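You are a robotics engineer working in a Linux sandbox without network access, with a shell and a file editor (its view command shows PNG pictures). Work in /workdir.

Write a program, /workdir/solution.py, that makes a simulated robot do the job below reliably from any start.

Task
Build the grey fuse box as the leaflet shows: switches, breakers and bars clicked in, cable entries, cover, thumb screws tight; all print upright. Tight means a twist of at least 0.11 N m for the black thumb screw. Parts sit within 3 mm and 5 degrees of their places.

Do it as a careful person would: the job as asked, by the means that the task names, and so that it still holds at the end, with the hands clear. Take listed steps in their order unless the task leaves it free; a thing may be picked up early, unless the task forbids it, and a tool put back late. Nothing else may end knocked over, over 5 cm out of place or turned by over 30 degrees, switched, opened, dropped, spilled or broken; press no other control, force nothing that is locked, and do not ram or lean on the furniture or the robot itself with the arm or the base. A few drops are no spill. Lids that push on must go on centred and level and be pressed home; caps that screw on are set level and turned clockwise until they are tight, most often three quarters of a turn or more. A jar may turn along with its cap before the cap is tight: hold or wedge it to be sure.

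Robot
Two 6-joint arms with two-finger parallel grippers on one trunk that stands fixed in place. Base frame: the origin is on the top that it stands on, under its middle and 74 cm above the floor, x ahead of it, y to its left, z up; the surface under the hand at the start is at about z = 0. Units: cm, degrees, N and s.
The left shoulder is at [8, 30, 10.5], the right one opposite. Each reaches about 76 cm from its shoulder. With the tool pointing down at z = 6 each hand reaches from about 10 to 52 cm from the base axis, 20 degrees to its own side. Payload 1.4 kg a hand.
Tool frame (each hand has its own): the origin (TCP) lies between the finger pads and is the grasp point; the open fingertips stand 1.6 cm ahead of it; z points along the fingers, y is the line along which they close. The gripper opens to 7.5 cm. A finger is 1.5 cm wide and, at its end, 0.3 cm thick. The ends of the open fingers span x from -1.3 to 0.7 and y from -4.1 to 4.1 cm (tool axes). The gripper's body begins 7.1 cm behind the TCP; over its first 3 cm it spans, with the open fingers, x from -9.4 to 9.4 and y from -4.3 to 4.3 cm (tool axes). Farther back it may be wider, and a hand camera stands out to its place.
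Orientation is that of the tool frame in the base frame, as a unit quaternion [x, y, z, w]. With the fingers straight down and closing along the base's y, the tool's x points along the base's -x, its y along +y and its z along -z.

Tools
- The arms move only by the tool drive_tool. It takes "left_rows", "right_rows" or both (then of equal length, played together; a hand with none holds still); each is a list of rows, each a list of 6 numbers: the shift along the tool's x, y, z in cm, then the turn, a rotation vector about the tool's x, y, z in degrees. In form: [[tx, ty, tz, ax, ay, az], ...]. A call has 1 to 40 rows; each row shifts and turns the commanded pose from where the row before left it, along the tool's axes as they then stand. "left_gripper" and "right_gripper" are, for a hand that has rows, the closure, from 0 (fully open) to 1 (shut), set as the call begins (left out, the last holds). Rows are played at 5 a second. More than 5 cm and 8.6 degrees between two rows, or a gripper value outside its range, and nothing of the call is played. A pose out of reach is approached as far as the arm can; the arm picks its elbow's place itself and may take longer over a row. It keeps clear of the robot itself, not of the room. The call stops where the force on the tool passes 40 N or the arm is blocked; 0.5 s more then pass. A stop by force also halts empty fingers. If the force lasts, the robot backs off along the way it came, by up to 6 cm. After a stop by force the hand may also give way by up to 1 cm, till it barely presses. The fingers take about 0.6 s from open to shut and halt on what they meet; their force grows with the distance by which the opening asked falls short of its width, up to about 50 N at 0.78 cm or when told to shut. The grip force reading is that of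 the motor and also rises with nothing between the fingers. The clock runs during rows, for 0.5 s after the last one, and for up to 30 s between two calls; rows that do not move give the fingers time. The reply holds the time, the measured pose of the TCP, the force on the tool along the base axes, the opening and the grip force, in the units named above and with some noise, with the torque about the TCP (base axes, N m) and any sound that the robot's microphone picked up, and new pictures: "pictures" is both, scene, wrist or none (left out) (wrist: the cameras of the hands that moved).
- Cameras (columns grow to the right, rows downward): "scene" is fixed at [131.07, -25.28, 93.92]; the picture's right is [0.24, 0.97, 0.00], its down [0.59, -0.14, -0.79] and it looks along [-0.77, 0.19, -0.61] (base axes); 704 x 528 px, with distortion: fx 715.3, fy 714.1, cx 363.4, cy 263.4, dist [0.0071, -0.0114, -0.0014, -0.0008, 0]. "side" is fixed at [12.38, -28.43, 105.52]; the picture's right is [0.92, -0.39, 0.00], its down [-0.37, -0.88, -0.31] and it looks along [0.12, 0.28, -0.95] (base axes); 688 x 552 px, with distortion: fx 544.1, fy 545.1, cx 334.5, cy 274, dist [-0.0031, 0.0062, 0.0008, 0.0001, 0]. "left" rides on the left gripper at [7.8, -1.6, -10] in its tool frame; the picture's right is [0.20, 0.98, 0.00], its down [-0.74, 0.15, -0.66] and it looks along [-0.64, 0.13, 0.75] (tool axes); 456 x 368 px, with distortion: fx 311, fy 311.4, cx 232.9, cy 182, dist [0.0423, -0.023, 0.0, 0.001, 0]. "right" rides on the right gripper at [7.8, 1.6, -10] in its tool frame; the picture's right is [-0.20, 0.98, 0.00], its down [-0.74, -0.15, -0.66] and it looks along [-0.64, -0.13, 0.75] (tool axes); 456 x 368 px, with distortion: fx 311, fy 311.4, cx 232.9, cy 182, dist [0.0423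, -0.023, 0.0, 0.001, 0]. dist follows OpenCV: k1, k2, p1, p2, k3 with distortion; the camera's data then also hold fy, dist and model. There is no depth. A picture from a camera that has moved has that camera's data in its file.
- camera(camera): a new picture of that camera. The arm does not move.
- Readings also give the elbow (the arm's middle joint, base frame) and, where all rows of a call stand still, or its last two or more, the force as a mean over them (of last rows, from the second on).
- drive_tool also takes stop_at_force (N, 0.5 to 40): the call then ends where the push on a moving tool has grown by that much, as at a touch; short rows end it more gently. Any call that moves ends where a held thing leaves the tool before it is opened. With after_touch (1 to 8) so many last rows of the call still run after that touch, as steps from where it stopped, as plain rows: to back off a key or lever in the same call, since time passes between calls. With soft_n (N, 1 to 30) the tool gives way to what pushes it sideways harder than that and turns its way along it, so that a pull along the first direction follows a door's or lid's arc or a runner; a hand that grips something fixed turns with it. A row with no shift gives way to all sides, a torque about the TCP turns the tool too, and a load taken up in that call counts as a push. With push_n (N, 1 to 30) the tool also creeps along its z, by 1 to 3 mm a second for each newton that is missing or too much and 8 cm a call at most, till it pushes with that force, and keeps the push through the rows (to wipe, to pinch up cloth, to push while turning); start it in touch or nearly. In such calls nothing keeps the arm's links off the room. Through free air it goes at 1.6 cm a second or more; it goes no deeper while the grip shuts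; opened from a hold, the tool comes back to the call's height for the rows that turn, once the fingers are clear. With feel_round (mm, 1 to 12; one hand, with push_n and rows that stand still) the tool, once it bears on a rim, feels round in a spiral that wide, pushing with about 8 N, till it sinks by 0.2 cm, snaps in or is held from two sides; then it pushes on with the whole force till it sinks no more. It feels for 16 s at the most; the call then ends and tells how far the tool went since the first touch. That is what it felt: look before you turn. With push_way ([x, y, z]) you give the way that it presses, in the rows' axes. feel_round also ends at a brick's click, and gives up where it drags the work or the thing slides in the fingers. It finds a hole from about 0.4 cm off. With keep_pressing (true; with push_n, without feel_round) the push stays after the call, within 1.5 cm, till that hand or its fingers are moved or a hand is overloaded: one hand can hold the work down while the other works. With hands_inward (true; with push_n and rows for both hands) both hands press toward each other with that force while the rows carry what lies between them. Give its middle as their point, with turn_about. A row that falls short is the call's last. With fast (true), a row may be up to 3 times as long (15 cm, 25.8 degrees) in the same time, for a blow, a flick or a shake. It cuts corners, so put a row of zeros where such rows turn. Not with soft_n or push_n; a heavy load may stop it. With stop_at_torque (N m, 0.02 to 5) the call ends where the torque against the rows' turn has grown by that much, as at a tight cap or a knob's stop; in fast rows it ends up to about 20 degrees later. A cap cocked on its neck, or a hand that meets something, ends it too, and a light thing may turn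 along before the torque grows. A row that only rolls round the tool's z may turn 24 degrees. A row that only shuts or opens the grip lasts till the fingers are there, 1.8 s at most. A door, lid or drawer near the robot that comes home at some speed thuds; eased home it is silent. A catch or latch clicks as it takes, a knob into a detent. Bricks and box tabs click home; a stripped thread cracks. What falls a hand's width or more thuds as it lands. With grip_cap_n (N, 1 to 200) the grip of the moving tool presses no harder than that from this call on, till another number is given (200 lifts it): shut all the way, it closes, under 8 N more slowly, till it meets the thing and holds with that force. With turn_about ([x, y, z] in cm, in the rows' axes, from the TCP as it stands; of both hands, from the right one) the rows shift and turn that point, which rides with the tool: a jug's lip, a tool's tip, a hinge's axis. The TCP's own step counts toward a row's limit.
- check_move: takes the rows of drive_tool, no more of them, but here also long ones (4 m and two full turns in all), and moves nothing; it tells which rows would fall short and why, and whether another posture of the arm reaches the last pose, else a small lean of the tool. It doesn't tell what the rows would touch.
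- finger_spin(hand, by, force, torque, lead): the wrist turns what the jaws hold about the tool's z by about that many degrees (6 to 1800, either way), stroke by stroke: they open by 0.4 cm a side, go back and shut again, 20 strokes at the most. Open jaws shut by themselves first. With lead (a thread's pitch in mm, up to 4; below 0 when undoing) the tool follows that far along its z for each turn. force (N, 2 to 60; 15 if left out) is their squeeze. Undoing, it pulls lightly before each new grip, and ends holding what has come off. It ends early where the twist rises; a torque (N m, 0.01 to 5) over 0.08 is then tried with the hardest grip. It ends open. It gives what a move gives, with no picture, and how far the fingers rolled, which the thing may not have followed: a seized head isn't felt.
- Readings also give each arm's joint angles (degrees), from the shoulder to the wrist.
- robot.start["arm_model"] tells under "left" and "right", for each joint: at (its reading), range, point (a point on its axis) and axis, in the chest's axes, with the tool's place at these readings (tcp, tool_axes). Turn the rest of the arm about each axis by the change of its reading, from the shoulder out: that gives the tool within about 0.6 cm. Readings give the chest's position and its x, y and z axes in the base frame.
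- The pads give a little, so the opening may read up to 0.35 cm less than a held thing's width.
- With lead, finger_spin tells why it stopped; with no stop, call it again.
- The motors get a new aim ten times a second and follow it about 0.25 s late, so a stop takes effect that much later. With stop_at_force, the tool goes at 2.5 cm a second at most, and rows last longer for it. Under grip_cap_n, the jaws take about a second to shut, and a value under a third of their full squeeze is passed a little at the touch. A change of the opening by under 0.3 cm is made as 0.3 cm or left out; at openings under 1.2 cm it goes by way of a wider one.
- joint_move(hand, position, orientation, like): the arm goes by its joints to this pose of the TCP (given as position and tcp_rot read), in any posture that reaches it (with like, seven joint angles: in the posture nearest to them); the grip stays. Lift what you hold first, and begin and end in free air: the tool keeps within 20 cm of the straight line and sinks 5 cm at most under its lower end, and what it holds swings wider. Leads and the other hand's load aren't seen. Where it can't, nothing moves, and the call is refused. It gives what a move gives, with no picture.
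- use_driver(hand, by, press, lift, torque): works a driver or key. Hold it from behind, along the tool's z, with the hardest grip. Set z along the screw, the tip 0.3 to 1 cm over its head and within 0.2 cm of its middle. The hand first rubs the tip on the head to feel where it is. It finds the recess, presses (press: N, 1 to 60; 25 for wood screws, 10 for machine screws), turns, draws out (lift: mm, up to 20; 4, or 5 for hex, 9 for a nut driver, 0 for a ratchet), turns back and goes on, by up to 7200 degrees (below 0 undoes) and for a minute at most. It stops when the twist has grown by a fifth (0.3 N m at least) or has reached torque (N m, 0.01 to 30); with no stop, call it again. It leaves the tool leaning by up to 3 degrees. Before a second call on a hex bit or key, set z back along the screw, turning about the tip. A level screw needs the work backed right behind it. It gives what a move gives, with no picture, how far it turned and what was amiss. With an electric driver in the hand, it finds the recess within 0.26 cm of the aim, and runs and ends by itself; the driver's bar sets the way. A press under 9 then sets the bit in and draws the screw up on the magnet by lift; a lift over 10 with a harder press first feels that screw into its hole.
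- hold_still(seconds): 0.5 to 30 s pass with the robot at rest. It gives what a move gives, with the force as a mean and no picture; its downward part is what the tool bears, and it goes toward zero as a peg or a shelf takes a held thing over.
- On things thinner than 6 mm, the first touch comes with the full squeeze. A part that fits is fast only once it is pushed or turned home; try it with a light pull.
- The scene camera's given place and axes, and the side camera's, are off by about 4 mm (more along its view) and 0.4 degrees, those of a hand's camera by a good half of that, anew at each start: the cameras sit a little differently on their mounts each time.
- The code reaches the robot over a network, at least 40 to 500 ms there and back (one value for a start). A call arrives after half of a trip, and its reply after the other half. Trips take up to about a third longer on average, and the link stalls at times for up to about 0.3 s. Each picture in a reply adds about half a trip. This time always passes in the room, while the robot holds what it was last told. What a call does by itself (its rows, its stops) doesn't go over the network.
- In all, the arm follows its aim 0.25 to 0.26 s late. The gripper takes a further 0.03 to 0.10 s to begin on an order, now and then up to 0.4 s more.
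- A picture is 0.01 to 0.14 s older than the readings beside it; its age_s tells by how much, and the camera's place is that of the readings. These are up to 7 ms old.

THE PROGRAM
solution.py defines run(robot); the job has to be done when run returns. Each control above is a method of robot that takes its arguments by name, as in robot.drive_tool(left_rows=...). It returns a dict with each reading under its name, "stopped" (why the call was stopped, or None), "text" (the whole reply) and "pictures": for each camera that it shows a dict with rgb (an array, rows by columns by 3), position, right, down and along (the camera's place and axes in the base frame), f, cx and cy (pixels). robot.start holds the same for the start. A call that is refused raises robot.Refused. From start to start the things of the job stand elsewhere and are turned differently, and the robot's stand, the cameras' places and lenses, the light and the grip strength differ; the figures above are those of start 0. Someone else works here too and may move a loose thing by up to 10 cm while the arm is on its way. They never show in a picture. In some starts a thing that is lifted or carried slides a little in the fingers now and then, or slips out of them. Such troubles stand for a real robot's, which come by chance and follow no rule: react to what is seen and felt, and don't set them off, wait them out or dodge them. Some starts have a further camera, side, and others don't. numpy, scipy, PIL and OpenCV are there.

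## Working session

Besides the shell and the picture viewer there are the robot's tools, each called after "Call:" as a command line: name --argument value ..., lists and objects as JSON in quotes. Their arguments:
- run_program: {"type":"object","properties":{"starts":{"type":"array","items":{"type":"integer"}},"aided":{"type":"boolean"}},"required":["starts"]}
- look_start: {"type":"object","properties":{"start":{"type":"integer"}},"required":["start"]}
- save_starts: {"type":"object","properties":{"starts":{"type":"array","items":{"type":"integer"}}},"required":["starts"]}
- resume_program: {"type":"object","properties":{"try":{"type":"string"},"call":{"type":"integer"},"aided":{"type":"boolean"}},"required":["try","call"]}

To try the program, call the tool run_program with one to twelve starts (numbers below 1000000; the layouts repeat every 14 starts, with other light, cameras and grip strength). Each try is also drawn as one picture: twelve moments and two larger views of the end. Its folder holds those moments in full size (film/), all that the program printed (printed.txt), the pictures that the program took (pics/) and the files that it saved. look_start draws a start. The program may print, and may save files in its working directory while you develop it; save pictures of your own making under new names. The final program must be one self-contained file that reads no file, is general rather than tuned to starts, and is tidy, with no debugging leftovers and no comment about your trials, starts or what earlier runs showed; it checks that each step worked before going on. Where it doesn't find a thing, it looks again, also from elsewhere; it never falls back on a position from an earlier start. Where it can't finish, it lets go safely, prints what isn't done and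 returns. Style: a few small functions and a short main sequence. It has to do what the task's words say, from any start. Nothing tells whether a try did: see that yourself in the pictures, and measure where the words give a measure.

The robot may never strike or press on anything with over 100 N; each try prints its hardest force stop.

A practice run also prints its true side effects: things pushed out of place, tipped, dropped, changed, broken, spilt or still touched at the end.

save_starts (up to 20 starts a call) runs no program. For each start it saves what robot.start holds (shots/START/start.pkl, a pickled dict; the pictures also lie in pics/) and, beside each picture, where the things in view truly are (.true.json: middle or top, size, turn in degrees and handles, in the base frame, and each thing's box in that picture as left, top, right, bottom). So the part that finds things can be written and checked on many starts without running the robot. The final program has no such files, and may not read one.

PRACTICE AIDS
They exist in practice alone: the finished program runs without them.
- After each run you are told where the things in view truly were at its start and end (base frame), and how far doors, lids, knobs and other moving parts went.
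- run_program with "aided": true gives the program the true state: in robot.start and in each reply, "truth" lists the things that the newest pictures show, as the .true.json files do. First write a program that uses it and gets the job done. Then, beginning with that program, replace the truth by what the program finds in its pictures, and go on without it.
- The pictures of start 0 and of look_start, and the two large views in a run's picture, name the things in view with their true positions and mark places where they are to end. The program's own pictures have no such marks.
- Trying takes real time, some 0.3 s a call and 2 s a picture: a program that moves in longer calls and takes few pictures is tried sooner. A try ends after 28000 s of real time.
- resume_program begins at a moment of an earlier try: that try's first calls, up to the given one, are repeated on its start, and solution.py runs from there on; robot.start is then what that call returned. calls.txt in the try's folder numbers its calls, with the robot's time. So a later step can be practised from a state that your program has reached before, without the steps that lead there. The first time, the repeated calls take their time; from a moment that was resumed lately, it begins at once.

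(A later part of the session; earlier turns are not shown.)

```bash
cd /workdir; cat src/a_geo.py src/b_shape.py src/c_view.py
```

```text
"""Builds the kitchen fuse box with two arms and their hand cameras.

Units are cm, degrees and N; poses are 4x4 matrices. Every part is a small solid model that is
fitted to the edges in the hand pictures. Sightings of the box calibrate the arms as they work.
"""
import enum
import functools
import itertools
from types import SimpleNamespace

import cv2
import numpy as np
from scipy.linalg import block_diag
from scipy.optimize import least_squares
from scipy.sparse import coo_matrix, csgraph
from scipy.spatial import ConvexHull
from scipy.spatial.transform import Rotation


class Trouble(Exception):
    """A step did not work."""


# ---------------------------------------------------------------- poses and arm geometry

X, Y, Z = np.eye(3)
SHOULDER = {"left": np.array([6, 30, 10.5]), "right": np.array([6, -30, 10.5])}
UPPER_ARM, FOREARM, WRIST, ELBOW_BEND = 26.41, 25.22, 7.46, 13.82
WRIST_TO_TCP = np.array([4.39, 0, 16.6])
JOINT_MIN = np.array([-148, -88, 2, -88, -88, -118])
JOINT_MAX = np.array([148, 118, 175, 88, 88, 118])
STIFFNESS = np.radians([8000, 8000, 8000, 1000, 1000, 1000])  # N cm per degree
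OPENING = 7.5


def turn(axis, angle=1):
    """Rotation matrices for one angle or an array of angles about an axis."""
    vector = np.multiply.outer(angle, np.asarray(axis, float))
    return Rotation.from_rotvec(vector.reshape(-1, 3), degrees=True).as_matrix().reshape(vector.shape + (3,))


def angles(rotation):
    return Rotation.from_matrix(rotation).as_rotvec(degrees=True)


def pose(rotation=np.eye(3), place=(0, 0, 0)):
    out = np.zeros(np.broadcast_shapes(np.shape(rotation)[:-2], np.shape(place)[:-1]) + (4, 4))
    out[..., :3, :3], out[..., :3, 3], out[..., 3, 3] = rotation, place, 1
    return out


def shift(x=0, y=0, z=0):
    return pose(place=(x, y, z))


inv = np.linalg.inv
norm = functools.partial(np.linalg.norm, axis=-1)


def carry(frame, points):
    """Points given in a frame (or in each of many frames), seen from outside it."""
    moved = np.atleast_2d(points) @ np.swapaxes(frame[..., :3, :3], -1, -2) + frame[..., None, :3, 3]
    return moved if np.ndim(points) > 1 else moved[..., 0, :]


def twist(frame):
    return np.concatenate([frame[..., :3, 3], angles(frame[..., :3, :3])], -1)


def unit(angle):
    """Direction in the arm's plane, so many degrees outward from straight up."""
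    angle = np.radians(angle)
    return np.stack([np.sin(angle), 0 * angle, np.cos(angle)], -1)


def links(shoulder, q):
    """Elbow point, wrist frame and tool frame for joint angles q."""
    base = pose(turn(Z, q[..., 0]), shoulder)
    pitch = q[..., 1:4].sum(-1)
    elbow = 2 * X + UPPER_ARM * unit(q[..., 1])
    centre = elbow + FOREARM * unit(q[..., 1] + q[..., 2] - ELBOW_BEND) + WRIST * unit(pitch)
    wrist = base @ pose(turn(Y, pitch), centre)
    tool = wrist @ pose(turn(X, q[..., 4]) @ turn(Z, q[..., 5])) @ pose(place=WRIST_TO_TCP)
    return (base @ pose(place=elbow))[..., :3, 3], wrist, tool


def forward(shoulder, q):
    return links(shoulder, q)[2]


def joints(shoulder, tool):
    """Joint angles for tool poses; a pose out of reach gets an elbow angle outside its range."""
    axes = tool[..., :3, :3]
    x, y, z = np.moveaxis(tool[..., :3, 3] - axes @ WRIST_TO_TCP - shoulder, -1, 0)
    heading = np.arctan2(y, x)
    cos, sin = np.cos(heading)[..., None], np.sin(heading)[..., None]
    out, across = cos * axes[..., 0, :] + sin * axes[..., 1, :], cos * axes[..., 1, :] - sin * axes[..., 0, :]
    pitch = np.arctan2(out[..., 2], axes[..., 2, 2]) % (2 * np.pi)
    reach, rise = np.hypot(x, y) - 2 - WRIST * np.sin(pitch), z - WRIST * np.cos(pitch)
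    bend = np.arccos(np.clip((reach ** 2 + rise ** 2 - UPPER_ARM ** 2 - FOREARM ** 2) / (2 * UPPER_ARM * FOREARM), -1, 1))
    lean = np.arctan2(reach, rise) - np.arctan2(FOREARM * np.sin(bend), UPPER_ARM + FOREARM * np.cos(bend))
    elbow = np.where(bend > 0.1, bend + np.radians(ELBOW_BEND), -1)
    return np.degrees(np.stack([heading, lean, elbow, pitch - lean - elbow, -np.arcsin(across[..., 2].clip(-1, 1)),
                                np.arctan2(across[..., 0], across[..., 1])], -1))


def slack(q):
    """Degrees left to the nearest joint limit."""
    return np.minimum(q - JOINT_MIN, JOINT_MAX - q).min(-1)


# ---------------------------------------------------------------- solid models

def block(x0, x1, y0, y1, z0, z1):
    return np.array(list(itertools.product((x0, x1), (y0, y1), (z0, z1))), float)


def slab(half_x, half_y, z0, z1, x=0, y=0):
    return block(x - half_x, x + half_x, y - half_y, y + half_y, z0, z1)


def drum(radius, z0, z1, x=0, y=0, sides=12):
    ring = carry(pose(turn(Z, np.arange(sides) * 360 / sides)), radius * X * 2 / (1 + np.cos(np.pi / sides)))
    return np.r_[ring + (x, y, z0), ring + (x, y, z1)]


def prism(axis, start, end, profile):
    return np.array([np.insert(corner, axis, at) for at in (start, end) for corner in np.array(profile, float)])


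class Shape:
    """Convex solids with a colour each: their face planes, and points along their edges."""

    def __init__(self, solids, spacing=0.3):
        self.solids = solids
        planes, self.first, colours, self.edges = [], [], [], []
        for number, (corners, colour) in enumerate(solids):
            hull = ConvexHull(corners)
            same = np.abs(hull.equations[:, None] - hull.equations).max(2) < 1e-5
            kept, face = np.unique(same.argmax(1), return_inverse=True)
            face += len(planes)
            self.first.append(len(planes))
            planes += list(hull.equations[kept])
            colours += [colour] * len(kept)
            for (one, corner), other in np.ndenumerate(hull.neighbors):
                if face[one] < face[other]:
                    a, b = np.delete(hull.simplices[one], corner)
                    count = max(1, round(norm(corners[a] - corners[b]) / spacing))
                    self.edges += [(number, a, b, (k + 0.5) / count, face[one], face[other]) for k in range(count)]
        self.planes, self.colours = np.array(planes), np.array(colours, float)
        self.faces = np.array([edge[4:] for edge in self.edges])
        self.points, self.tangents = self.edge_points(solids)
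        self.corners = np.concatenate([corners for corners, _ in solids])
        self.centre = (self.corners.min(0) + self.corners.max(0)) / 2
        self.radius = norm(self.corners - self.centre).max()

    def edge_points(self, solids):
        a, b = (np.array([solids[edge[0]][0][edge[end]] for edge in self.edges]) for end in (1, 2))
        return a + (b - a) * [[edge[3]] for edge in self.edges], (b - a) / norm(b - a)[:, None]

    def distance(self, points):
        """How far points lie outside the shape (a lower bound; negative inside)."""
        heights = points @ self.planes[:, :3].T + self.planes[:, 3]
        return np.maximum.reduceat(heights, self.first, axis=-1).min(-1)


def cast(items, origins, rays):
    """First hits of rays on (shape, pose) items: distance, normal, colour and item number."""
    depth, owner = np.full(len(rays), np.inf), np.full(len(rays), -1)
    normal, colour = np.zeros((2, len(rays), 3))
    for number, (shape, place) in enumerate(items):
        near = np.flatnonzero(norm(np.cross(carry(place, shape.centre) - origins, rays)) < shape.radius * norm(rays))
        if not len(near):
            continue
        normals = (place[:3, :3] @ shape.planes[:, :3].T).astype(np.float32)
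        start = origins if origins.ndim == 1 else origins[near]
        slope = rays[near].astype(np.float32) @ normals + np.float32(1e-9)
        cross = ((place[:3, 3] - start) @ normals - shape.planes[:, 3]).astype(np.float32) / slope
        enter = np.where(slope < 0, cross, -np.inf)
        inside = np.maximum.reduceat(enter, shape.first, axis=1)
        outside = np.minimum.reduceat(np.where(slope > 0, cross, np.inf), shape.first, axis=1)
        hit = np.where((inside <= outside) & (inside > 0), inside, np.inf).min(1)
        closer = hit < depth[near]
        face, near = (enter[closer] == hit[closer, None]).argmax(1), near[closer]
        depth[near], normal[near], colour[near], owner[near] = hit[closer], normals.T[face], shape.colours[face], number
    return depth, normal, colour, owner


# ---------------------------------------------------------------- fitting models to pictures

WOOD, BRASS, ZINC = (175, 140, 95), (210, 150, 40), (145, 145, 140)
Hue = enum.IntEnum("Hue", "WOOD PALE DARK BLUE GREEN YELLOW RED")
OPPONENT = np.array([[0.33, 0.34, 0.33], [1, 0, -1], [-0.7, 1.4, -0.7]], np.float32)


def tones(rgb):
    """Brightness, red against blue and green against both, on a log scale."""
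    return np.log(np.asarray(rgb, np.float32) + 25) @ OPPONENT.T


def hues(tone):
    """Names tones by the nearest of the kit's colours; brightness counts from that of the wood."""
    light, warm, green = np.moveaxis(tone, -1, 0)
    rules = (warm < -np.maximum(0.2, green), (green < -0.15) & (warm > 0.3),
             warm > np.where(green > 0.25, 0.3, 0.62), green > 0.35, warm > 0.17, light < -0.15)
    return np.select(rules, (Hue.BLUE, Hue.RED, Hue.YELLOW, Hue.GREEN, Hue.WOOD, Hue.DARK), Hue.PALE)


def hue_of(colour):
    return hues(tones(colour) - (tones(WOOD)[0], 0, 0))


def likeness(slope, step):
    """How strongly a change of tone speaks for an edge; where the expected step is large, its sign counts."""
    return np.where(np.abs(step) > (0.3, 0.25, 0.25), slope * np.sign(step), 0.6 * np.abs(slope)).sum(-1)


def painted(outlines, size):
    mask = np.zeros(size[::-1], np.uint8)
    for spots in outlines:
        cv2.fillConvexPoly(mask, cv2.convexHull(np.int32(4 * spots)), 1, shift=2)
    return mask


class View:
    """An undistorted picture of a hand camera, with the state of the arm that took it."""

    def __init__(self, picture, arm):
        self.focal, self.middle = np.array([picture["f"], picture["fy"]]), np.array([picture["cx"], picture["cy"]])
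        lens = np.r_[np.c_[np.diag(self.focal), self.middle], [Z]]
        self.size = np.array(picture["rgb"].shape[1::-1])
        sources = cv2.initUndistortRectifyMap(lens, np.array(picture["dist"], float), None, lens, self.size.tolist(), cv2.CV_32FC1)
        rgb = cv2.remap(np.float32(picture["rgb"]), *sources, cv2.INTER_LINEAR, borderMode=cv2.BORDER_REPLICATE)
        self.rgb = cv2.GaussianBlur(rgb, (0, 0), 0.5)
        self.arm, self.reading, self.width = arm, arm.reading, arm.width
        self.aim()
        self.fingers = self.silhouette([self.hand])

    def aim(self):
        """Places the camera by the arm's present calibration."""
        self.tool = forward(self.arm.shoulder, self.reading + self.arm.offsets)
        self.camera = self.tool @ self.arm.mount
        self.eye, self.hand = self.camera[:3, 3], (hand_shape(self.width, 0.12), self.tool)

    def pixels(self, points):
        local = (points - self.eye) @ self.camera[:3, :3]
        return local[..., :2] / np.maximum(local[..., 2:], 0.1) * self.focal + self.middle

    def rays(self, pixels):
        flat = (pixels - self.middle) / self.focal
        return np.concatenate([flat, np.ones_like(flat[..., :1])], -1) @ self.camera[:3, :3].T

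    def depth(self, points):
        return (points - self.eye) @ self.camera[:3, 2]

    def at_height(self, pixels, height):
        rays = self.rays(pixels)
        return self.eye + rays * ((height - self.eye[2]) / np.minimum(rays[..., 2:], -0.01))

    def inside(self, pixels, border=4):
        return ((pixels > border) & (pixels < self.size - 1 - border)).all(-1)

    def shows(self, item):
        """The share of an item that is in the picture and clear of the fingers."""
        spots = self.pixels(carry(item[1], item[0].points))
        x, y = spots[self.inside(spots)].astype(int).T
        return (self.fingers[y, x] == 0).sum() / len(spots)

    def silhouette(self, items):
        return painted([self.pixels(carry(place, corners)) for shape, place in items for corners, _ in shape.solids], self.size)

    def render(self, items, pixels):
        return cast(items, self.eye, self.rays(pixels))

    def tone(self):
        """Tones with the colour cast taken out by the grey fingers, and brightness against that of the wood."""
        tone = tones(cv2.GaussianBlur(self.rgb, (0, 0), 0.8))
        tone -= np.median(tone[cv2.erode(self.fingers, np.ones((21, 21))) > 0], 0)
        wood = (self.fingers == 0) & (tone[..., 1] > 0.2) & (tone[..., 1] < 0.5)
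        tone[..., 0] -= np.median(tone[wood, 0]) if wood.mean() > 0.03 else 0.6
        return tone

    def hue(self):
        return hues(self.tone).astype(np.uint8)

    def hue_votes(self, item, others):
        """For each hue: how many pixels of an item do have it, and how many should. Shiny metal has no vote."""
        shape, place = item
        corners = np.clip(self.pixels(carry(place, shape.corners)), 3, self.size - 4)
        grid = np.stack(np.meshgrid(*np.linspace(corners.min(0), corners.max(0), 36).T), -1).reshape(-1, 2).round()
        _, normal, colour, owner = self.render([item, self.hand] + others, grid)
        own = (owner == 0) & (colour != BRASS).any(1) & (colour != ZINC).any(1)
        (x, y), hue, upward = grid[own].astype(int).T, hue_of(colour[own]), normal[own, 2] > 0.7
        seen, light = self.hue[y, x], self.tone[y, x, 0]
        shaded = (hue != Hue.DARK) & ~upward & (light < -0.15) & (seen <= Hue.DARK)
        shining = (hue == Hue.DARK) & (seen == Hue.PALE) & (light < 0.1) | (hue == Hue.YELLOW) & (light > 0.45)
        return np.array([np.bincount(hue, weights, 8) for weights in ((seen == hue) | shaded | shining, None)])

    def outline(self, item, others):
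        """The edge points of an item that should show, with their normals and steps in tone."""
        shape, place = item
        points = carry(place, shape.points)
        at = self.pixels(points)
        facing = shape.planes @ np.r_[carry(inv(place), self.eye), 1] > 0
        index = np.flatnonzero(facing[shape.faces].any(1) & self.inside(at))
        points, at = points[index], at[index]
        away = self.depth(points)
        along = self.pixels(points + 0.01 * shape.tangents[index] @ place[:3, :3].T) - at
        across = along[:, ::-1] * (-1, 1) / (norm(along)[:, None] + 1e-9)
        sides = self.render([item] + others, np.r_[at - 0.3 * across, at + 0.3 * across])
        depth, normal, colour, owner = (value.reshape(2, len(at), *value.shape[1:]) for value in sides)
        lit = colour * np.interp(normal[..., 2:], (-1, 0, 1), (0.45, 0.55, 1))
        tone = tones(np.where(owner[..., None] < 0, WOOD, lit))
        behind = np.clip(depth - away, -9, 9)
        shown = (np.abs(behind) < 0.25).any(0) & (behind > -0.4).all(0) & (norm(along) * away > 0.002 * self.focal[0])
        real = (np.abs(tone[1] - tone[0]).max(1) > 0.12) | ((normal[0] * normal[1]).sum(1) < 0.8) | (behind.max(0) > 0.5)
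        keep = shown & real
        return index[keep], at[keep], across[keep], (tone[1] - tone[0])[keep]

    def find_edges(self, item, others, reach):
        """Edge points of an item, their normals, where along these the picture's edges lie, the trust in each, and how clear it should be."""
        index, at, across, step = self.outline(item, others)
        if not len(index):
            return item[0].points[index], across, *np.zeros((3, 0))
        offsets = np.arange(-reach - 1.5, reach + 1.51, 0.5)
        line = at[:, None] + offsets[:, None] * across[:, None]
        rgb = sum(cv2.remap(self.rgb, (line + k * (across[:, None, ::-1] * (1, -1))).astype(np.float32), None,
                            cv2.INTER_LINEAR, borderMode=cv2.BORDER_REPLICATE) for k in (-1.2, 0, 1.2)) / 3
        slope = (rgb[:, 6:] - rgb[:, :-6]) / (rgb.mean(1, keepdims=True) + 25) @ OPPONENT.T
        strength = likeness(slope, step[:, None])
        before, here, after, offsets = strength[:, :-2], strength[:, 1:-1], strength[:, 2:], offsets[4:-4]
        merit = ((here >= before) & (here > after) & (here > 0)) * here / (np.abs(here) + 0.15) * np.exp(-0.5 * (offsets / reach) ** 2)
        best = np.arange(len(at)), merit.argmax(1)
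        fine = (before[best] - after[best]) / np.minimum(before[best] - 2 * here[best] + after[best], -1e-6)
        found = (at * across).sum(1) + offsets[best[1]] + 0.25 * fine.clip(-1, 1)
        trust = (merit[best] > 0) * np.clip((here[best] - 0.04) / 0.2, 0, 1)
        return item[0].points[index], across, found, trust, np.clip(np.abs(step).max(1) / 0.6, 0.5, 1) ** 2

    def likeliest(self, item, others, reach, swing=0):
        """A few level shifts and turns of an item, within a reach and a swing, that lay its edges well on the picture's."""
        index, _, across, step = (value[::len(value) // 200 + 1] for value in self.outline(item, others + [self.hand]))
        grain = 2.5 * norm(self.eye - item[1][:3, 3]) / self.focal[0]
        steps, places, scores = np.arange(-reach, reach, grain), [], []
        for yaw, x in itertools.product(range(-swing, swing + 1, 2), steps if len(index) else ()):
            row = pose(turn(Z, yaw) @ item[1][:3, :3], item[1][:3, 3] + x * X + np.outer(steps, Y))
            spots = self.pixels(carry(row, item[0].points[index]))
            before, after = (cv2.remap(self.tone, np.float32(spots + k * across), None, cv2.INTER_LINEAR, borderMode=cv2.BORDER_REPLICATE) for k in (-2, 2))
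            places.append(row), scores.append(np.clip(likeness(after - before, step), 0, 0.3).mean(1))
        best = []
        for place in np.reshape(places, (-1, 4, 4))[np.argsort(-np.ravel(scores))[:200]]:
            if all(norm((place - other)[:3, 3]) > 3 * grain for other in best):
                best.append(place)
        return best[:4]

    def leverage(self, points, across, pivot):
        """Pixels that edge points move across their edges per cm of shift and per degree of turn."""
        local = (points - self.eye) @ self.camera[:3, :3]
        pull = np.c_[across, -(across * local[:, :2]).sum(1) / local[:, 2]] * self.focal[0] / local[:, 2:]
        pull = pull @ self.camera[:3, :3].T
        return np.c_[pull, np.radians(np.cross(points - pivot, pull))]


def fit(views, item, others, spread, reaches=(8, 5, 3, 2), axes=np.eye(3), prior=None):
    """Fits an item's pose to the edges in some views; gives its pose in each, and the share of edges confirmed.

    spread holds the prior's three shifts and three turns along the given axes. Since the arms are not exact,
    the item may lie a little elsewhere in all views but the last."""
    shape, place = item
    prior = place if prior is None else prior
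    scale = np.kron(np.eye(2), axes.T) / np.array(spread)[:, None]
    stiffness = 4 * block_diag(scale.T @ scale, np.eye(3 * len(views) - 3) / 0.25 ** 2)
    slips = np.zeros((len(views), 3))
    for reach in reaches:
        edges = [view.find_edges((shape, pose(place=slip) @ place), others + [view.hand] * (view.hand[0] is not shape), reach)
                 for view, slip in zip(views, slips)]
        trust, clear = np.concatenate([edge[3:] for edge in edges], 1)
        if len(trust) < 12:
            return pose(place=slips) @ place, 0.0
        for _ in range(3):
            pivot, rows, miss = carry(place, shape.centre), [], []
            for view, slip, own, (points, across, found, *_) in zip(views, slips, np.eye(len(views)), edges):
                points = carry(place, points) + slip
                lever = view.leverage(points, across, pivot)
                rows.append(np.c_[lever, np.kron(own[:-1], lever[:, :3])])
                miss.append(found - (view.pixels(points) * across).sum(1))
            rows, miss = np.concatenate(rows), np.concatenate(miss)
            weighted = rows.T * (trust / (1 + (miss / (0.25 * reach)) ** 2) ** 2)
            back = np.r_[carry(prior, shape.centre) - pivot, angles(prior[:3, :3] @ place[:3, :3].T), -slips[:-1].ravel()]
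            move = np.linalg.solve(weighted @ rows + stiffness, weighted @ miss + stiffness @ back)
            place = pose(turn(move[3:6]), pivot + move[:3]) @ pose(place=-pivot) @ place
            slips[:-1] += move[6:].reshape(-1, 3)
    return pose(place=slips) @ place, float(np.average(trust * (np.abs(miss) < 1.2), weights=clear))


def hue_agreement(views, shape, places, others):
    """The mean over an item's hues of the share that does show; small patches count almost like large ones."""
    good, total = sum(view.hue_votes((shape, place), others) for view, place in zip(views, places))
    return float(np.average(good / (total + 1e-9), weights=np.minimum(total, 0.1 * total.sum()) + 1e-9))
```

```bash
cd /workdir; cat src/d_kit.py src/e_room.py src/f_arm.py
```

```text
# ---------------------------------------------------------------- the kit
# Every model has its origin in the middle of its underside; print reads along +x with +y up.

GREY, WHITE, STEEL, BLACK = (190, 188, 180), (235, 230, 215), (225, 225, 225), (45, 45, 45)
BLUE, GREEN, YELLOW, RED = (50, 100, 200), (45, 135, 55), (230, 185, 35), (200, 40, 40)
BOARD_TOP = 1.2
POSTS = ((-9.5, -7), (9.5, 7))
SOCKETS = {BLUE: -5.8, GREEN: 2.8}


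def box_solids():
    solids = [(slab(11.2, 9.2, 0, 0.4), GREY), (block(-11.5, 11.5, 9.2, 9.5, 0, 3.6), GREY),
              (block(-2.2, 2.2, -9.5, -9.2, 0, 3.6), GREY), (slab(10, 1.75, 1.3, 1.4), STEEL)]
    solids += [(slab(0.7, 0.25, 1.35, 1.41, 2.5 * k), (90, 85, 80)) for k in range(-3, 4)]
    for s, post in zip((-1, 1), POSTS):
        stop = [(s * 8.16, 1.4), (s * 9, 1.4), (s * 9, 3.7), (s * 8.45, 3.7), (s * 8.16, 3.3)]
        solids += [(block(s * 11.5, s * 11.2, -9.2, 9.2, 0, 3.6), GREY), (block(s * 5.8, s * 11.5, -9.5, -9.2, 0, 3.6), GREY),
                   (block(s * 2.2, s * 5.8, -9.5, -9.2, 0, 0.8), GREY), (prism(1, -2, 2, stop), (100, 100, 100)),
                   (drum(0.8, 0.4, 6, *post), GREY), (drum(0.3, 5.9, 6.01, *post, sides=8), BLACK)]
        for colour, x in SOCKETS.items():
            solids += [(slab(3.85, 0.13, 0.4, 0.86, x, 6.7 + s * 0.93), colour), (slab(0.13, 0.8, 0.4, 0.86, x + s * 3.72, 6.7), colour)]
    return solids


def cover_solids():
    sign = prism(2, 2.6, 2.71, [(-1.45, -8.7), (1.45, -8.7), (0, -6.05)])
    solids = [(slab(4.5, 0.5, 2.7, 4.25, 0, -4.6), WHITE), (sign, (150, 120, 25))]
    for s, post in zip((-1, 1), POSTS):
        solids += [(block(-11.5, 11.5, s * 2.37, s * 9.5, 2.4, 2.7), WHITE), (block(s * 8.2, s * 11.5, -2.37, 2.37, 2.4, 2.7), WHITE),
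                   (block(s * 11.2, s * 11.5, -9.5, 9.5, 0, 2.4), WHITE), (block(-11.2, 11.2, s * 9.2, s * 9.5, 0, 2.4), WHITE),
                   (drum(0.35, 2.6, 2.71, *post, sides=8), BLACK)]
    return solids


def module_solids(half, colour):
    solids = [(slab(half, 4.2, 0.7, 5.1), GREY), (slab(half, 2.26, 5.1, 6.95), GREY),
              (slab(half - 0.24, 0.36, 6.95, 7.56, 0, -1.1), colour), (slab(half - 0.1, 1.18, 6.85, 6.96, 0, 0.85), colour)]
    for s in (-1, 1):
        solids.append((prism(0, -half, half, [(s * 4.2, 0), (s * 4.2, 0.7), (s * 1.8, 0.7), (s * 1.8, 0.45), (s * 2.13, 0)]), GREY))
        solids += [(drum(0.38, 5, 5.11, x, s * 3.3, 8), (150, 150, 145)) for x in ((-0.9, 0.9) if half > 1 else (0,))]
    return solids


def bar_solids(colour):
    return [(np.r_[slab(3.34, 0.54, 0, 0)[::2], slab(3.5, 0.7, 0.24, 1.8)], colour), (slab(3.3, 0.43, 1.8, 2.58), BRASS)]


def entry_solids():
    solids = [(slab(1.74, 0.22, 0, 2.8), BLACK)]
    for s in (-1, 1):
        solids.append((prism(0, -2.2, 2.2, [(s * 0.7, 0), (s * 0.7, 2.8), (s * 0.22, 2.8), (s * 0.22, 0.4), (s * 0.45, 0)]), BLACK))
        solids += [(drum(radius, s * 0.6, s * depth, x, 1.4)[:, [0, 2, 1]], colour) for x in (-1.02, 1.02)
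                   for radius, depth, colour in ((0.72, 0.705, (140, 140, 135)), (0.44, 0.71, BLACK))]
    return solids


def screw_solids():
    return [(drum(1.22, 1.9, 3.1), BLACK), (drum(0.68, 1.5, 1.9), BLACK), (drum(0.24, 0, 1.5), ZINC)]


@functools.cache
def hand_shape(width, swell=0.0):
    """The gripper in its tool frame; swell fattens the fingers so that they safely hide their own edges."""
    tip, knuckle, root, slide = (1.6, -0.6, 0, 0.28), (-1.1, -3.17, 0.12, 0.76), (-4.76, -6.2, 0.29, 2.29), (-6.2, -9.4, 0.36, 2.36)
    solids = [(block(-9, 0.6, -6, 6, -8, -6.3), BLACK)]
    for s, pair in itertools.product((-1, 1), ((tip, knuckle), (knuckle, root), ((-4.76, -9.4, 0.29, 2.29), slide))):
        corners = [(x, s * (width / 2 + y), z + swell) for z, back, inner, outer in pair
                   for x in (0.59 + swell, back - swell) for y in (inner - swell, outer + 2 * swell)]
        solids.append((np.array(corners), BLACK))
    return Shape(solids)


def tilted(axis, *tilts):
    return turn(axis, np.array(tilts))


class Kind:
    """A sort of part.

    models: its solids in each colour; signs: the hues and attitudes to look for; flip: the axis of a half turn that hardly shows;
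    twins: how many turns about z leave it the same; faces: closing axis and extent of what the fingers may pinch;
    rests: attitudes to put it down in, from which it may rock upright; way_in: the point from which it is lowered into its seat;
    forces: the push that seats it, or several for a part that is pressed ever harder till it clicks."""

    def __init__(self, name, count, models, signs=(), flip=None, twins=1, faces=(), rests=(), way_in=3 * Z, forces=(14, 24, 34), spacing=0.3):
        self.name, self.count, self.signs, self.faces = name, count, signs, faces
        self.rests, self.way_in, self.forces = rests, way_in, forces
        self.shapes = {colour: Shape(solids, spacing) for colour, solids in models.items()}
        self.shape = next(iter(self.shapes.values()))
        middle = pose(place=self.shape.centre)
        self.flips = [pose()] + ([] if flip is None else [middle @ pose(turn(flip, 180)) @ inv(middle)])
        self.twins = pose(turn(Z, np.arange(twins) * 360 / twins))


def module_kind(name, count, half, colours):
    signs = {Hue.PALE: tilted(Y, 90)} | {hue_of(colour).item(): tilted(Y, 0) for colour in colours}
    faces = [(1, slab(half, 2.26, 5.1, 6.95)), (2, slab(half, 1.1, 0.7, 6.96, 0, 0.6))] + [(2, slab(half, 0.9, 0, 5.11, 0, y)) for y in (-3.3, 3.3)]
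    return Kind(name, count, {colour: module_solids(half, colour) for colour in colours}, signs, flip=Z,
                faces=faces, rests=tilted(Y, 0, 90, -90), way_in=(1, 0, 3.8))


BOX = Kind("box", 1, {GREY: box_solids()}, spacing=0.4)
COVER = Kind("cover", 1, {WHITE: cover_solids()}, {Hue.PALE: tilted(X, 0)}, flip=Z,
             faces=[(1, slab(1.5, 0.5, 2.7, 4.25, 0, -4.6))], rests=tilted(X, 0), forces=(14,), spacing=0.4)
SWITCH = module_kind("switch", 2, 1.75, (RED, BLACK))
BREAKER = module_kind("breaker", 5, 0.85, (BLUE, YELLOW))
BAR = Kind("bar", 2, {colour: bar_solids(colour) for colour in SOCKETS}, dict.fromkeys((Hue.BLUE, Hue.GREEN), tilted(X, 0, 90)), twins=2,
           faces=[(0, slab(3.5, 0.7, 0.24, 1.8)), (1, slab(1.5, 0.7, 0.6, 1.8)), (1, slab(1.5, 0.43, 1.8, 2.58)), (2, slab(1.5, 0.43, 0, 2.58))],
           rests=tilted(X, 10, -10, 90, -90), way_in=1.5 * Z, spacing=0.25)
ENTRY = Kind("cable entry", 2, {BLACK: entry_solids()}, {Hue.DARK: np.r_[tilted(X, 0, 90), tilted(Y, 20, 90)]}, flip=X, twins=2,
             faces=[(0, slab(2.2, 0.7, 0, 2.8)), (1, slab(1.5, 0.7, 1, 2.8)), (2, slab(1.5, 0.7, 0, 2.8))],
             rests=tilted(X, 10, -10, 90, -90), way_in=3.7 * Z, forces=(20,), spacing=0.2)
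SCREW = Kind("thumb screw", 2, {BLACK: screw_solids()}, {Hue.DARK: tilted(X, 0, 61, 93, 140, 180)}, twins=12,
             faces=[(0, slab(1.2, 0.4, 1.9, 3.1)), (0, slab(0.24, 0.3, 0, 1.5))], rests=tilted(X, 61, 93), way_in=2 * Z, forces=(), spacing=0.15)
HOLES = ((29.8, -10.7), (35.3, -10.7))
BOARD = Shape([(slab(38, 14, -BOARD_TOP, 0), WOOD), (slab(4.7, 2, 0, 1.8, 32.55, -10.7), WOOD)]
              + [(drum(0.36, 1.7, 1.81, *hole, sides=8), BLACK) for hole in HOLES], 0.6)
STAND = Shape([(drum(radius, 0, height), BLACK) for radius, height in ((5.2, 5), (4.2, 11), (2.5, 60))]
              + [(solid, BLACK) for y in (-30, 30) for solid in (drum(4.3, 0, 16, 6, y), slab(4, 10.3, 0, 1, 6.3, y))], 5)

# ---------------------------------------------------------------- keeping clear

def skin(corners, spacing):
    """Points spread over the surface of a convex solid."""
    cloud = [corners]
    for a, b, c in corners[ConvexHull(corners).simplices]:
        count = int(2 * max(norm(b - a), norm(c - a)) / spacing) + 1
        u, v = np.triu_indices(count + 1)
        cloud.append(a + np.outer(u, b - a) / count + np.outer(count - v, c - a) / count)
    cloud = np.concatenate(cloud)
    return np.r_[corners, cloud[np.unique(np.round(cloud / spacing), axis=0, return_index=True)[1]]]


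@functools.cache
def hand_cloud(side, width, spacing=1.0):
    """Surface points of a gripper and its camera; the bulky parts carry a margin."""
    eye = -1.6 if side == "left" else 1.6
    fingers = [skin(corners, spacing * (0.3 if corners[:, 2].max() > 1 else 0.6)) for corners, _ in hand_shape(width).solids[1:]]
    bulk = (block(-9.6, 1, -4.7, 4.7, -10, -6.2), drum(3.4, -20, -10, -4.4), slab(2.5, 2.3, -13.5, -8.3, 8, eye), block(-3, 7, -2, 2, -14, -11))
    return np.concatenate(fingers + [skin(corners, spacing) for corners in bulk])


NO_LOAD = np.zeros((0, 3))
WRIST_CLOUD = np.r_[skin(drum(3.6, -10.5, 3.5)[:, ::-1], 1.5), skin(slab(4, 4.5, -11, 0), 2.0)]


def arm_cloud(arm, q, width, load=NO_LOAD):
    """Surface points of the wrist, the hand and its load, for one or many sets of joint angles."""
    _, wrist, tool = links(arm.shoulder, q)
    cloud = np.r_[hand_cloud(arm.side, width), load]
    return np.concatenate([carry(tool, cloud), carry(wrist, WRIST_CLOUD)], -2)


def folds_up(arm, q):
    """Whether the hand or its camera comes near the arm's own links."""
    elbow, wrist, tool = links(arm.shoulder, q)
    points = carry(tool, np.array([[8, 0, -11], [0, 0, 0], [-8, 0, -7], [0, 5, -6], [0, -5, -6]]))
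    near = False
    for start, end, keep in ((arm.shoulder, elbow, 7.0), (elbow, carry(wrist, -WRIST * Z), 6.0)):
        way, away = (end - start)[..., None, :], points - start[..., None, :]
        share = np.clip((away * way).sum(-1) / norm(way) ** 2, 0, 1)
        near = near | (norm(away - share[..., None] * way).min(-1) < keep)
    return near


class Relief:
    """A height map of the bench with the given (shape, pose) items on it."""
    CELL, CORNER, SIZE = 0.2, np.array([-20, -70]), np.array([500, 700])
    MARGINS = (0.1, 0.2, 0.4, 0.6, 1.0, 2.0)

    def __init__(self, items, height=0):
        self.height = np.zeros(self.SIZE, np.float32) + height
        for shape, place in items:
            cells, tops = self.stamp(shape, place.round(3).tobytes())
            self.height[cells] = np.maximum(self.height[cells], tops)
        discs = [cv2.getStructuringElement(cv2.MORPH_ELLIPSE, (2 * int(margin / self.CELL + 0.01) + 1,) * 2) for margin in self.MARGINS]
        self.layers = np.array([cv2.dilate(self.height, disc).ravel() + np.float32(margin) for margin, disc in zip(self.MARGINS, discs)])

    @classmethod
    @functools.lru_cache(60)
    def stamp(cls, shape, place):
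        place = np.frombuffer(place).reshape(4, 4)
        cells = cls.cells(carry(place, shape.corners))
        window = tuple(slice(low, high + 1) for low, high in zip(cells.min(0), cells.max(0)))
        spots = (np.moveaxis(np.mgrid[window], 0, -1) + 0.5) * cls.CELL + cls.CORNER
        tops = [99 - cast([(shape, place)], np.c_[row, np.full(len(row), 99)], np.tile(-Z, (len(row), 1)))[0] for row in spots]
        return window, np.float32(tops)

    @classmethod
    def cells(cls, points):
        return np.clip(((points[..., :2] - cls.CORNER) / cls.CELL).astype(int), 0, cls.SIZE - 1)

    def under(self, points):
        cells = self.cells(points)
        return self.height[cells[..., 0], cells[..., 1]]

    def gap(self, points):
        """How far some points are above what lies under them or right beside them."""
        cells = self.cells(points)
        return (points[:, 2] - self.layers[2, cells[:, 0] * self.SIZE[1] + cells[:, 1]]).min() + self.MARGINS[2]

    def room(self, clouds):
        """The widest of the margins that each cloud of points keeps; 0 where it touches."""
        cells = self.cells(clouds)
        index = cells[..., 0] * self.SIZE[1] + cells[..., 1]
        return np.r_[0, self.MARGINS][(self.layers.take(index, 1) < np.float32(clouds[..., 2])).all(-1).sum(0)]


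def posture(arm, tool):
    """Joint angles for a tool pose; where the wrist cannot bend so far, the hand leans outward about its tip."""
    axis = np.cross(tool[:3, 3] - arm.shoulder, Z)
    q = joints(arm.shoulder, pose(turn(axis / norm(axis), np.arange(0, 60, 1.5)) @ tool[:3, :3], tool[:3, 3]))
    spare = slack(q - arm.offsets)
    return np.clip(q[np.minimum(spare, 2).argmax()], JOINT_MIN + arm.offsets, JOINT_MAX + arm.offsets)


def raised(arm, q, height):
    return posture(arm, shift(z=height) @ forward(arm.shoulder, q))


def sweep(arm, start, goal, step=4.0):
    """Postures from start (left out) to goal, each a row's length from the one before."""
    move = twist(inv(forward(arm.shoulder, np.linspace(start, goal, 9)[:-1])) @ forward(arm.shoulder, np.linspace(start, goal, 9)[1:]))
    count = int(8 * max(norm(move[:, :3]).max() / step, norm(move[:, 3:]).max() / 8.2)) + 1
    return np.linspace(start, goal, count + 1)[1:]


def route(arm, start, goal, relief, width, load):
    """A way between two postures that rises just enough to pass over everything."""
    def room(path):
        return (relief.room(arm_cloud(arm, path, width, load)) * ~folds_up(arm, path)).min()

    def ladder(q):
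        rungs = [(0, q, 2.0)]
        for height in (2, 4, 6, 9, 12, 16):
            rungs.append((height, raised(arm, q, height), min(rungs[-1][2], room(raised(arm, q, height)[None]))))
        return rungs

    best = 0, None, None
    for up, down in sorted(itertools.product(ladder(start), ladder(goal)), key=lambda pair: pair[0][0] + pair[1][0]):
        free = room(np.r_[[up[1]], sweep(arm, up[1], down[1], 2.0)])
        merit = free * (down[2] > 0) * (1 if up[2] else 0.04)
        if merit > best[0]:
            best = merit, up, down
        if merit >= 2:
            break
    merit, up, down = best
    if not merit:
        raise Trouble("no clear way for the arm")
    legs = [(start, up[1], 2.5)] * (up[0] > 0) + [(up[1], down[1], 4.0)] + [(down[1], goal, 2.5)] * (down[0] > 0)
    return np.concatenate([sweep(arm, *leg) for leg in legs])


def viewpoints(arm, target, distance, relief, earlier=()):
    """Clear postures from which the hand camera shows a point above the fingers: steeply, and unlike earlier views."""
    heading = np.degrees(np.arctan2(*(target - arm.shoulder)[1::-1]))
    choices = itertools.product(range(-135, 136, 15), range(-30, 61, 6), (-30, -15, 0, 15, 30), (0.85, 1, 1.2), (-0.3, 0, 0.3))
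    spin, lean, roll, scale, aside = np.array(list(choices)).T
    axes = turn(Z, heading) @ turn(X, roll) @ turn(Y, 180 - lean) @ turn(Z, spin)
    ray = (axes @ arm.mount[:3, :3] @ (np.outer(aside, X) + (0, -0.25, 1))[..., None])[..., 0]
    ray /= norm(ray)[:, None]
    q = joints(arm.shoulder, pose(axes, target - axes @ arm.mount[:3, 3] - distance * scale[:, None] * ray))
    cost = np.degrees(np.arccos(-ray[:, 2])) + 0.15 * np.abs(q - arm.q).max(1) + 0.1 * np.abs(roll) + 60 * (np.abs(scale - 1) + np.abs(aside))
    for view in earlier:
        cost += 3 * np.maximum(0, 35 - np.degrees(np.arccos(np.minimum(ray @ (target - view.eye) / norm(target - view.eye), 1))))
    usable = (slack(q - arm.offsets) > 4) & ~folds_up(arm, q)
    for index in np.argsort(cost):
        if usable[index] and relief.room(arm_cloud(arm, q[index], OPENING)) >= 2 and arm.may_take([q[index]]):
            yield q[index]

# ---------------------------------------------------------------- arms

def between(start, goal, step=3.0, sweep=7.0):
    """Poses on the straight way from start (left out) to goal."""
    way, swing = goal[:3, 3] - start[:3, 3], angles(goal[:3, :3] @ start[:3, :3].T)
    count = int(max(norm(way) / step, norm(swing) / sweep)) + 1
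    share = np.arange(1, count + 1) / count
    return pose(turn(swing, share) @ start[:3, :3], start[:3, 3] + share[:, None] * way)


HOME = {"left": np.array([20, -25, 105, 70, 0, 0]), "right": np.array([-20, -25, 105, 70, 0, 0])}


class Arm:
    """One arm with its gripper and camera. Its poses are true ones: the readings, corrected by calibration."""

    def __init__(self, robot, side):
        self.robot, self.side = robot, side
        self.offsets, self.shoulder, self.snapped = np.zeros(6), SHOULDER[side], False
        self.take(robot.start)
        self.first = self.reading
        picture = robot.start["pictures"][side]
        axes = Rotation.from_matrix(np.transpose([picture[key] for key in ("right", "down", "along")])).as_matrix()
        self.mount = inv(self.read) @ pose(axes, picture["position"])
        view = View(picture, self)
        view.hand = hand_shape(self.width), self.read
        (fingers,), _ = fit([view], view.hand, [], (0.3,) * 3 + (0.1,) * 3, (30, 20, 12, 8, 5, 3, 2))
        self.mount = inv(fingers) @ view.camera

    def take(self, reply):
        self.reply, self.snapped = reply, self.snapped or "snap" in reply["text"]
        self.read = pose(Rotation.from_quat(reply[self.side + "_tcp_rot"]).as_matrix(), reply[self.side + "_position"])
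        self.reading = joints(SHOULDER[self.side], self.read)
        self.width = round(reply[self.side + "_gripper_width"], 1)
        self.force = np.array(reply[self.side + "_ft_force"])

    def adjust(self, errors):
        """Takes on six joint offsets, and the shift of the tool from its reading at the start."""
        self.offsets = errors[:6]
        swing = forward(np.zeros(3), self.first + self.offsets) - forward(np.zeros(3), self.first)
        self.shoulder = SHOULDER[self.side] + errors[6:] - swing[:3, 3]

    @property
    def q(self):
        return self.reading + self.offsets

    @property
    def tool(self):
        return forward(self.shoulder, self.q)

    def rows(self, path, limits=(4.9, 8.5)):
        aims = [self.read] + [forward(SHOULDER[self.side], joints(self.shoulder, at) - self.offsets) for at in path]
        aims = [self.read] + [aim for a, b in zip(aims, aims[1:]) for aim in between(a, b, *limits)]
        return [twist(inv(a) @ b).tolist() for a, b in zip(aims, aims[1:])]

    def may_take(self, postures):
        """Whether the robot finds some postures clear of its own body."""
        way = np.r_[np.linspace(self.q, HOME[self.side], 4)[1:], np.linspace(HOME[self.side], raised(self, postures[0], 6), 5)[1:], postures]
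        rows = self.rows(forward(self.shoulder, way), (400, 400))
        return "robot's body" not in self.robot.check_move(**{self.side + "_rows": rows})["text"]

    def play(self, path, opening=None, rest=0, **options):
        """Moves the tool through a list of poses, starting from where it is."""
        rows = self.rows(path) + [[0.0] * 6] * rest
        if opening is not None:
            options[self.side + "_gripper"] = float(np.clip(1 - opening / OPENING, 0, 1))
        for first in range(0, len(rows), 40):
            self.take(self.robot.drive_tool(**{self.side + "_rows": rows[first:first + 40]}, **options))
            if "left the tool" in self.reply["text"]:
                raise Trouble("a part slipped from the fingers")
            if self.reply["stopped"]:
                break
        return self.reply

    def line(self, goal, step=3.0, **options):
        return self.play(between(self.tool, goal, step), **options)

    def steer(self, goal, within=0.12, give=1.1):
        """Goes to a pose in short steps, each from where the tool has got to; tells whether the way was free.

        Where the joints fall ever farther behind, something is in the way, and the arm eases off."""
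        goal, strain = forward(self.shoulder, posture(self, goal)), np.zeros(6)
        for _ in range(len(between(self.tool, goal, 0.8)) + 3):
            aim = between(self.tool, goal, 0.8)[0]
            if "would meet" in self.play([aim])["text"]:
                raise Trouble("the hand is too near the robot's body")
            strain += joints(self.shoulder, aim) - self.q
            eased, miss = forward(self.shoulder, self.q - strain), twist(inv(goal) @ self.tool)
            if norm(miss[:3]) < within and norm(miss[3:]) < 8 * within:
                break
            if norm((eased - self.tool)[:3, 3]) > give:
                self.line(eased)
                return False
        return True

    def push(self, point, force):
        """Presses straight down at a point, then eases off. Each joint is strained by its own share, so the hand does not tilt."""
        levers = (carry(forward(self.shoulder, self.q + 0.01 * np.eye(6)), carry(inv(self.tool), point)) - point) / np.radians(0.01)
        strain = np.linspace(0, 1.6 * force + 6, 16)[1:, None] * (levers @ -Z) / STIFFNESS
        return self.play(forward(self.shoulder, self.offsets + np.clip(self.reading + strain, JOINT_MIN, JOINT_MAX)), stop_at_force=force)

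    def grip(self, opening, **options):
        return self.play([], opening, rest=3, **options)

    def travel(self, goal, relief, load=NO_LOAD, opening=None):
        """Goes to a posture. Fingers that are to narrow do so at the start, fingers that are to open wait for the end."""
        width = self.width if opening is None else min(round(opening, 1), self.width)
        path = forward(self.shoulder, route(self, self.q, goal, relief, width, load))
        if self.play(path, opening if width < self.width else None)["stopped"]:
            raise Trouble(f"the {self.side} arm was stopped: {self.reply['stopped']}")
        if opening is not None and opening > self.width + 0.15:
            self.grip(opening)

    def look(self):
        reply = self.robot.camera(camera=self.side)
        self.snapped |= "snap" in reply["text"]
        return View(reply["pictures"][self.side], self)
```

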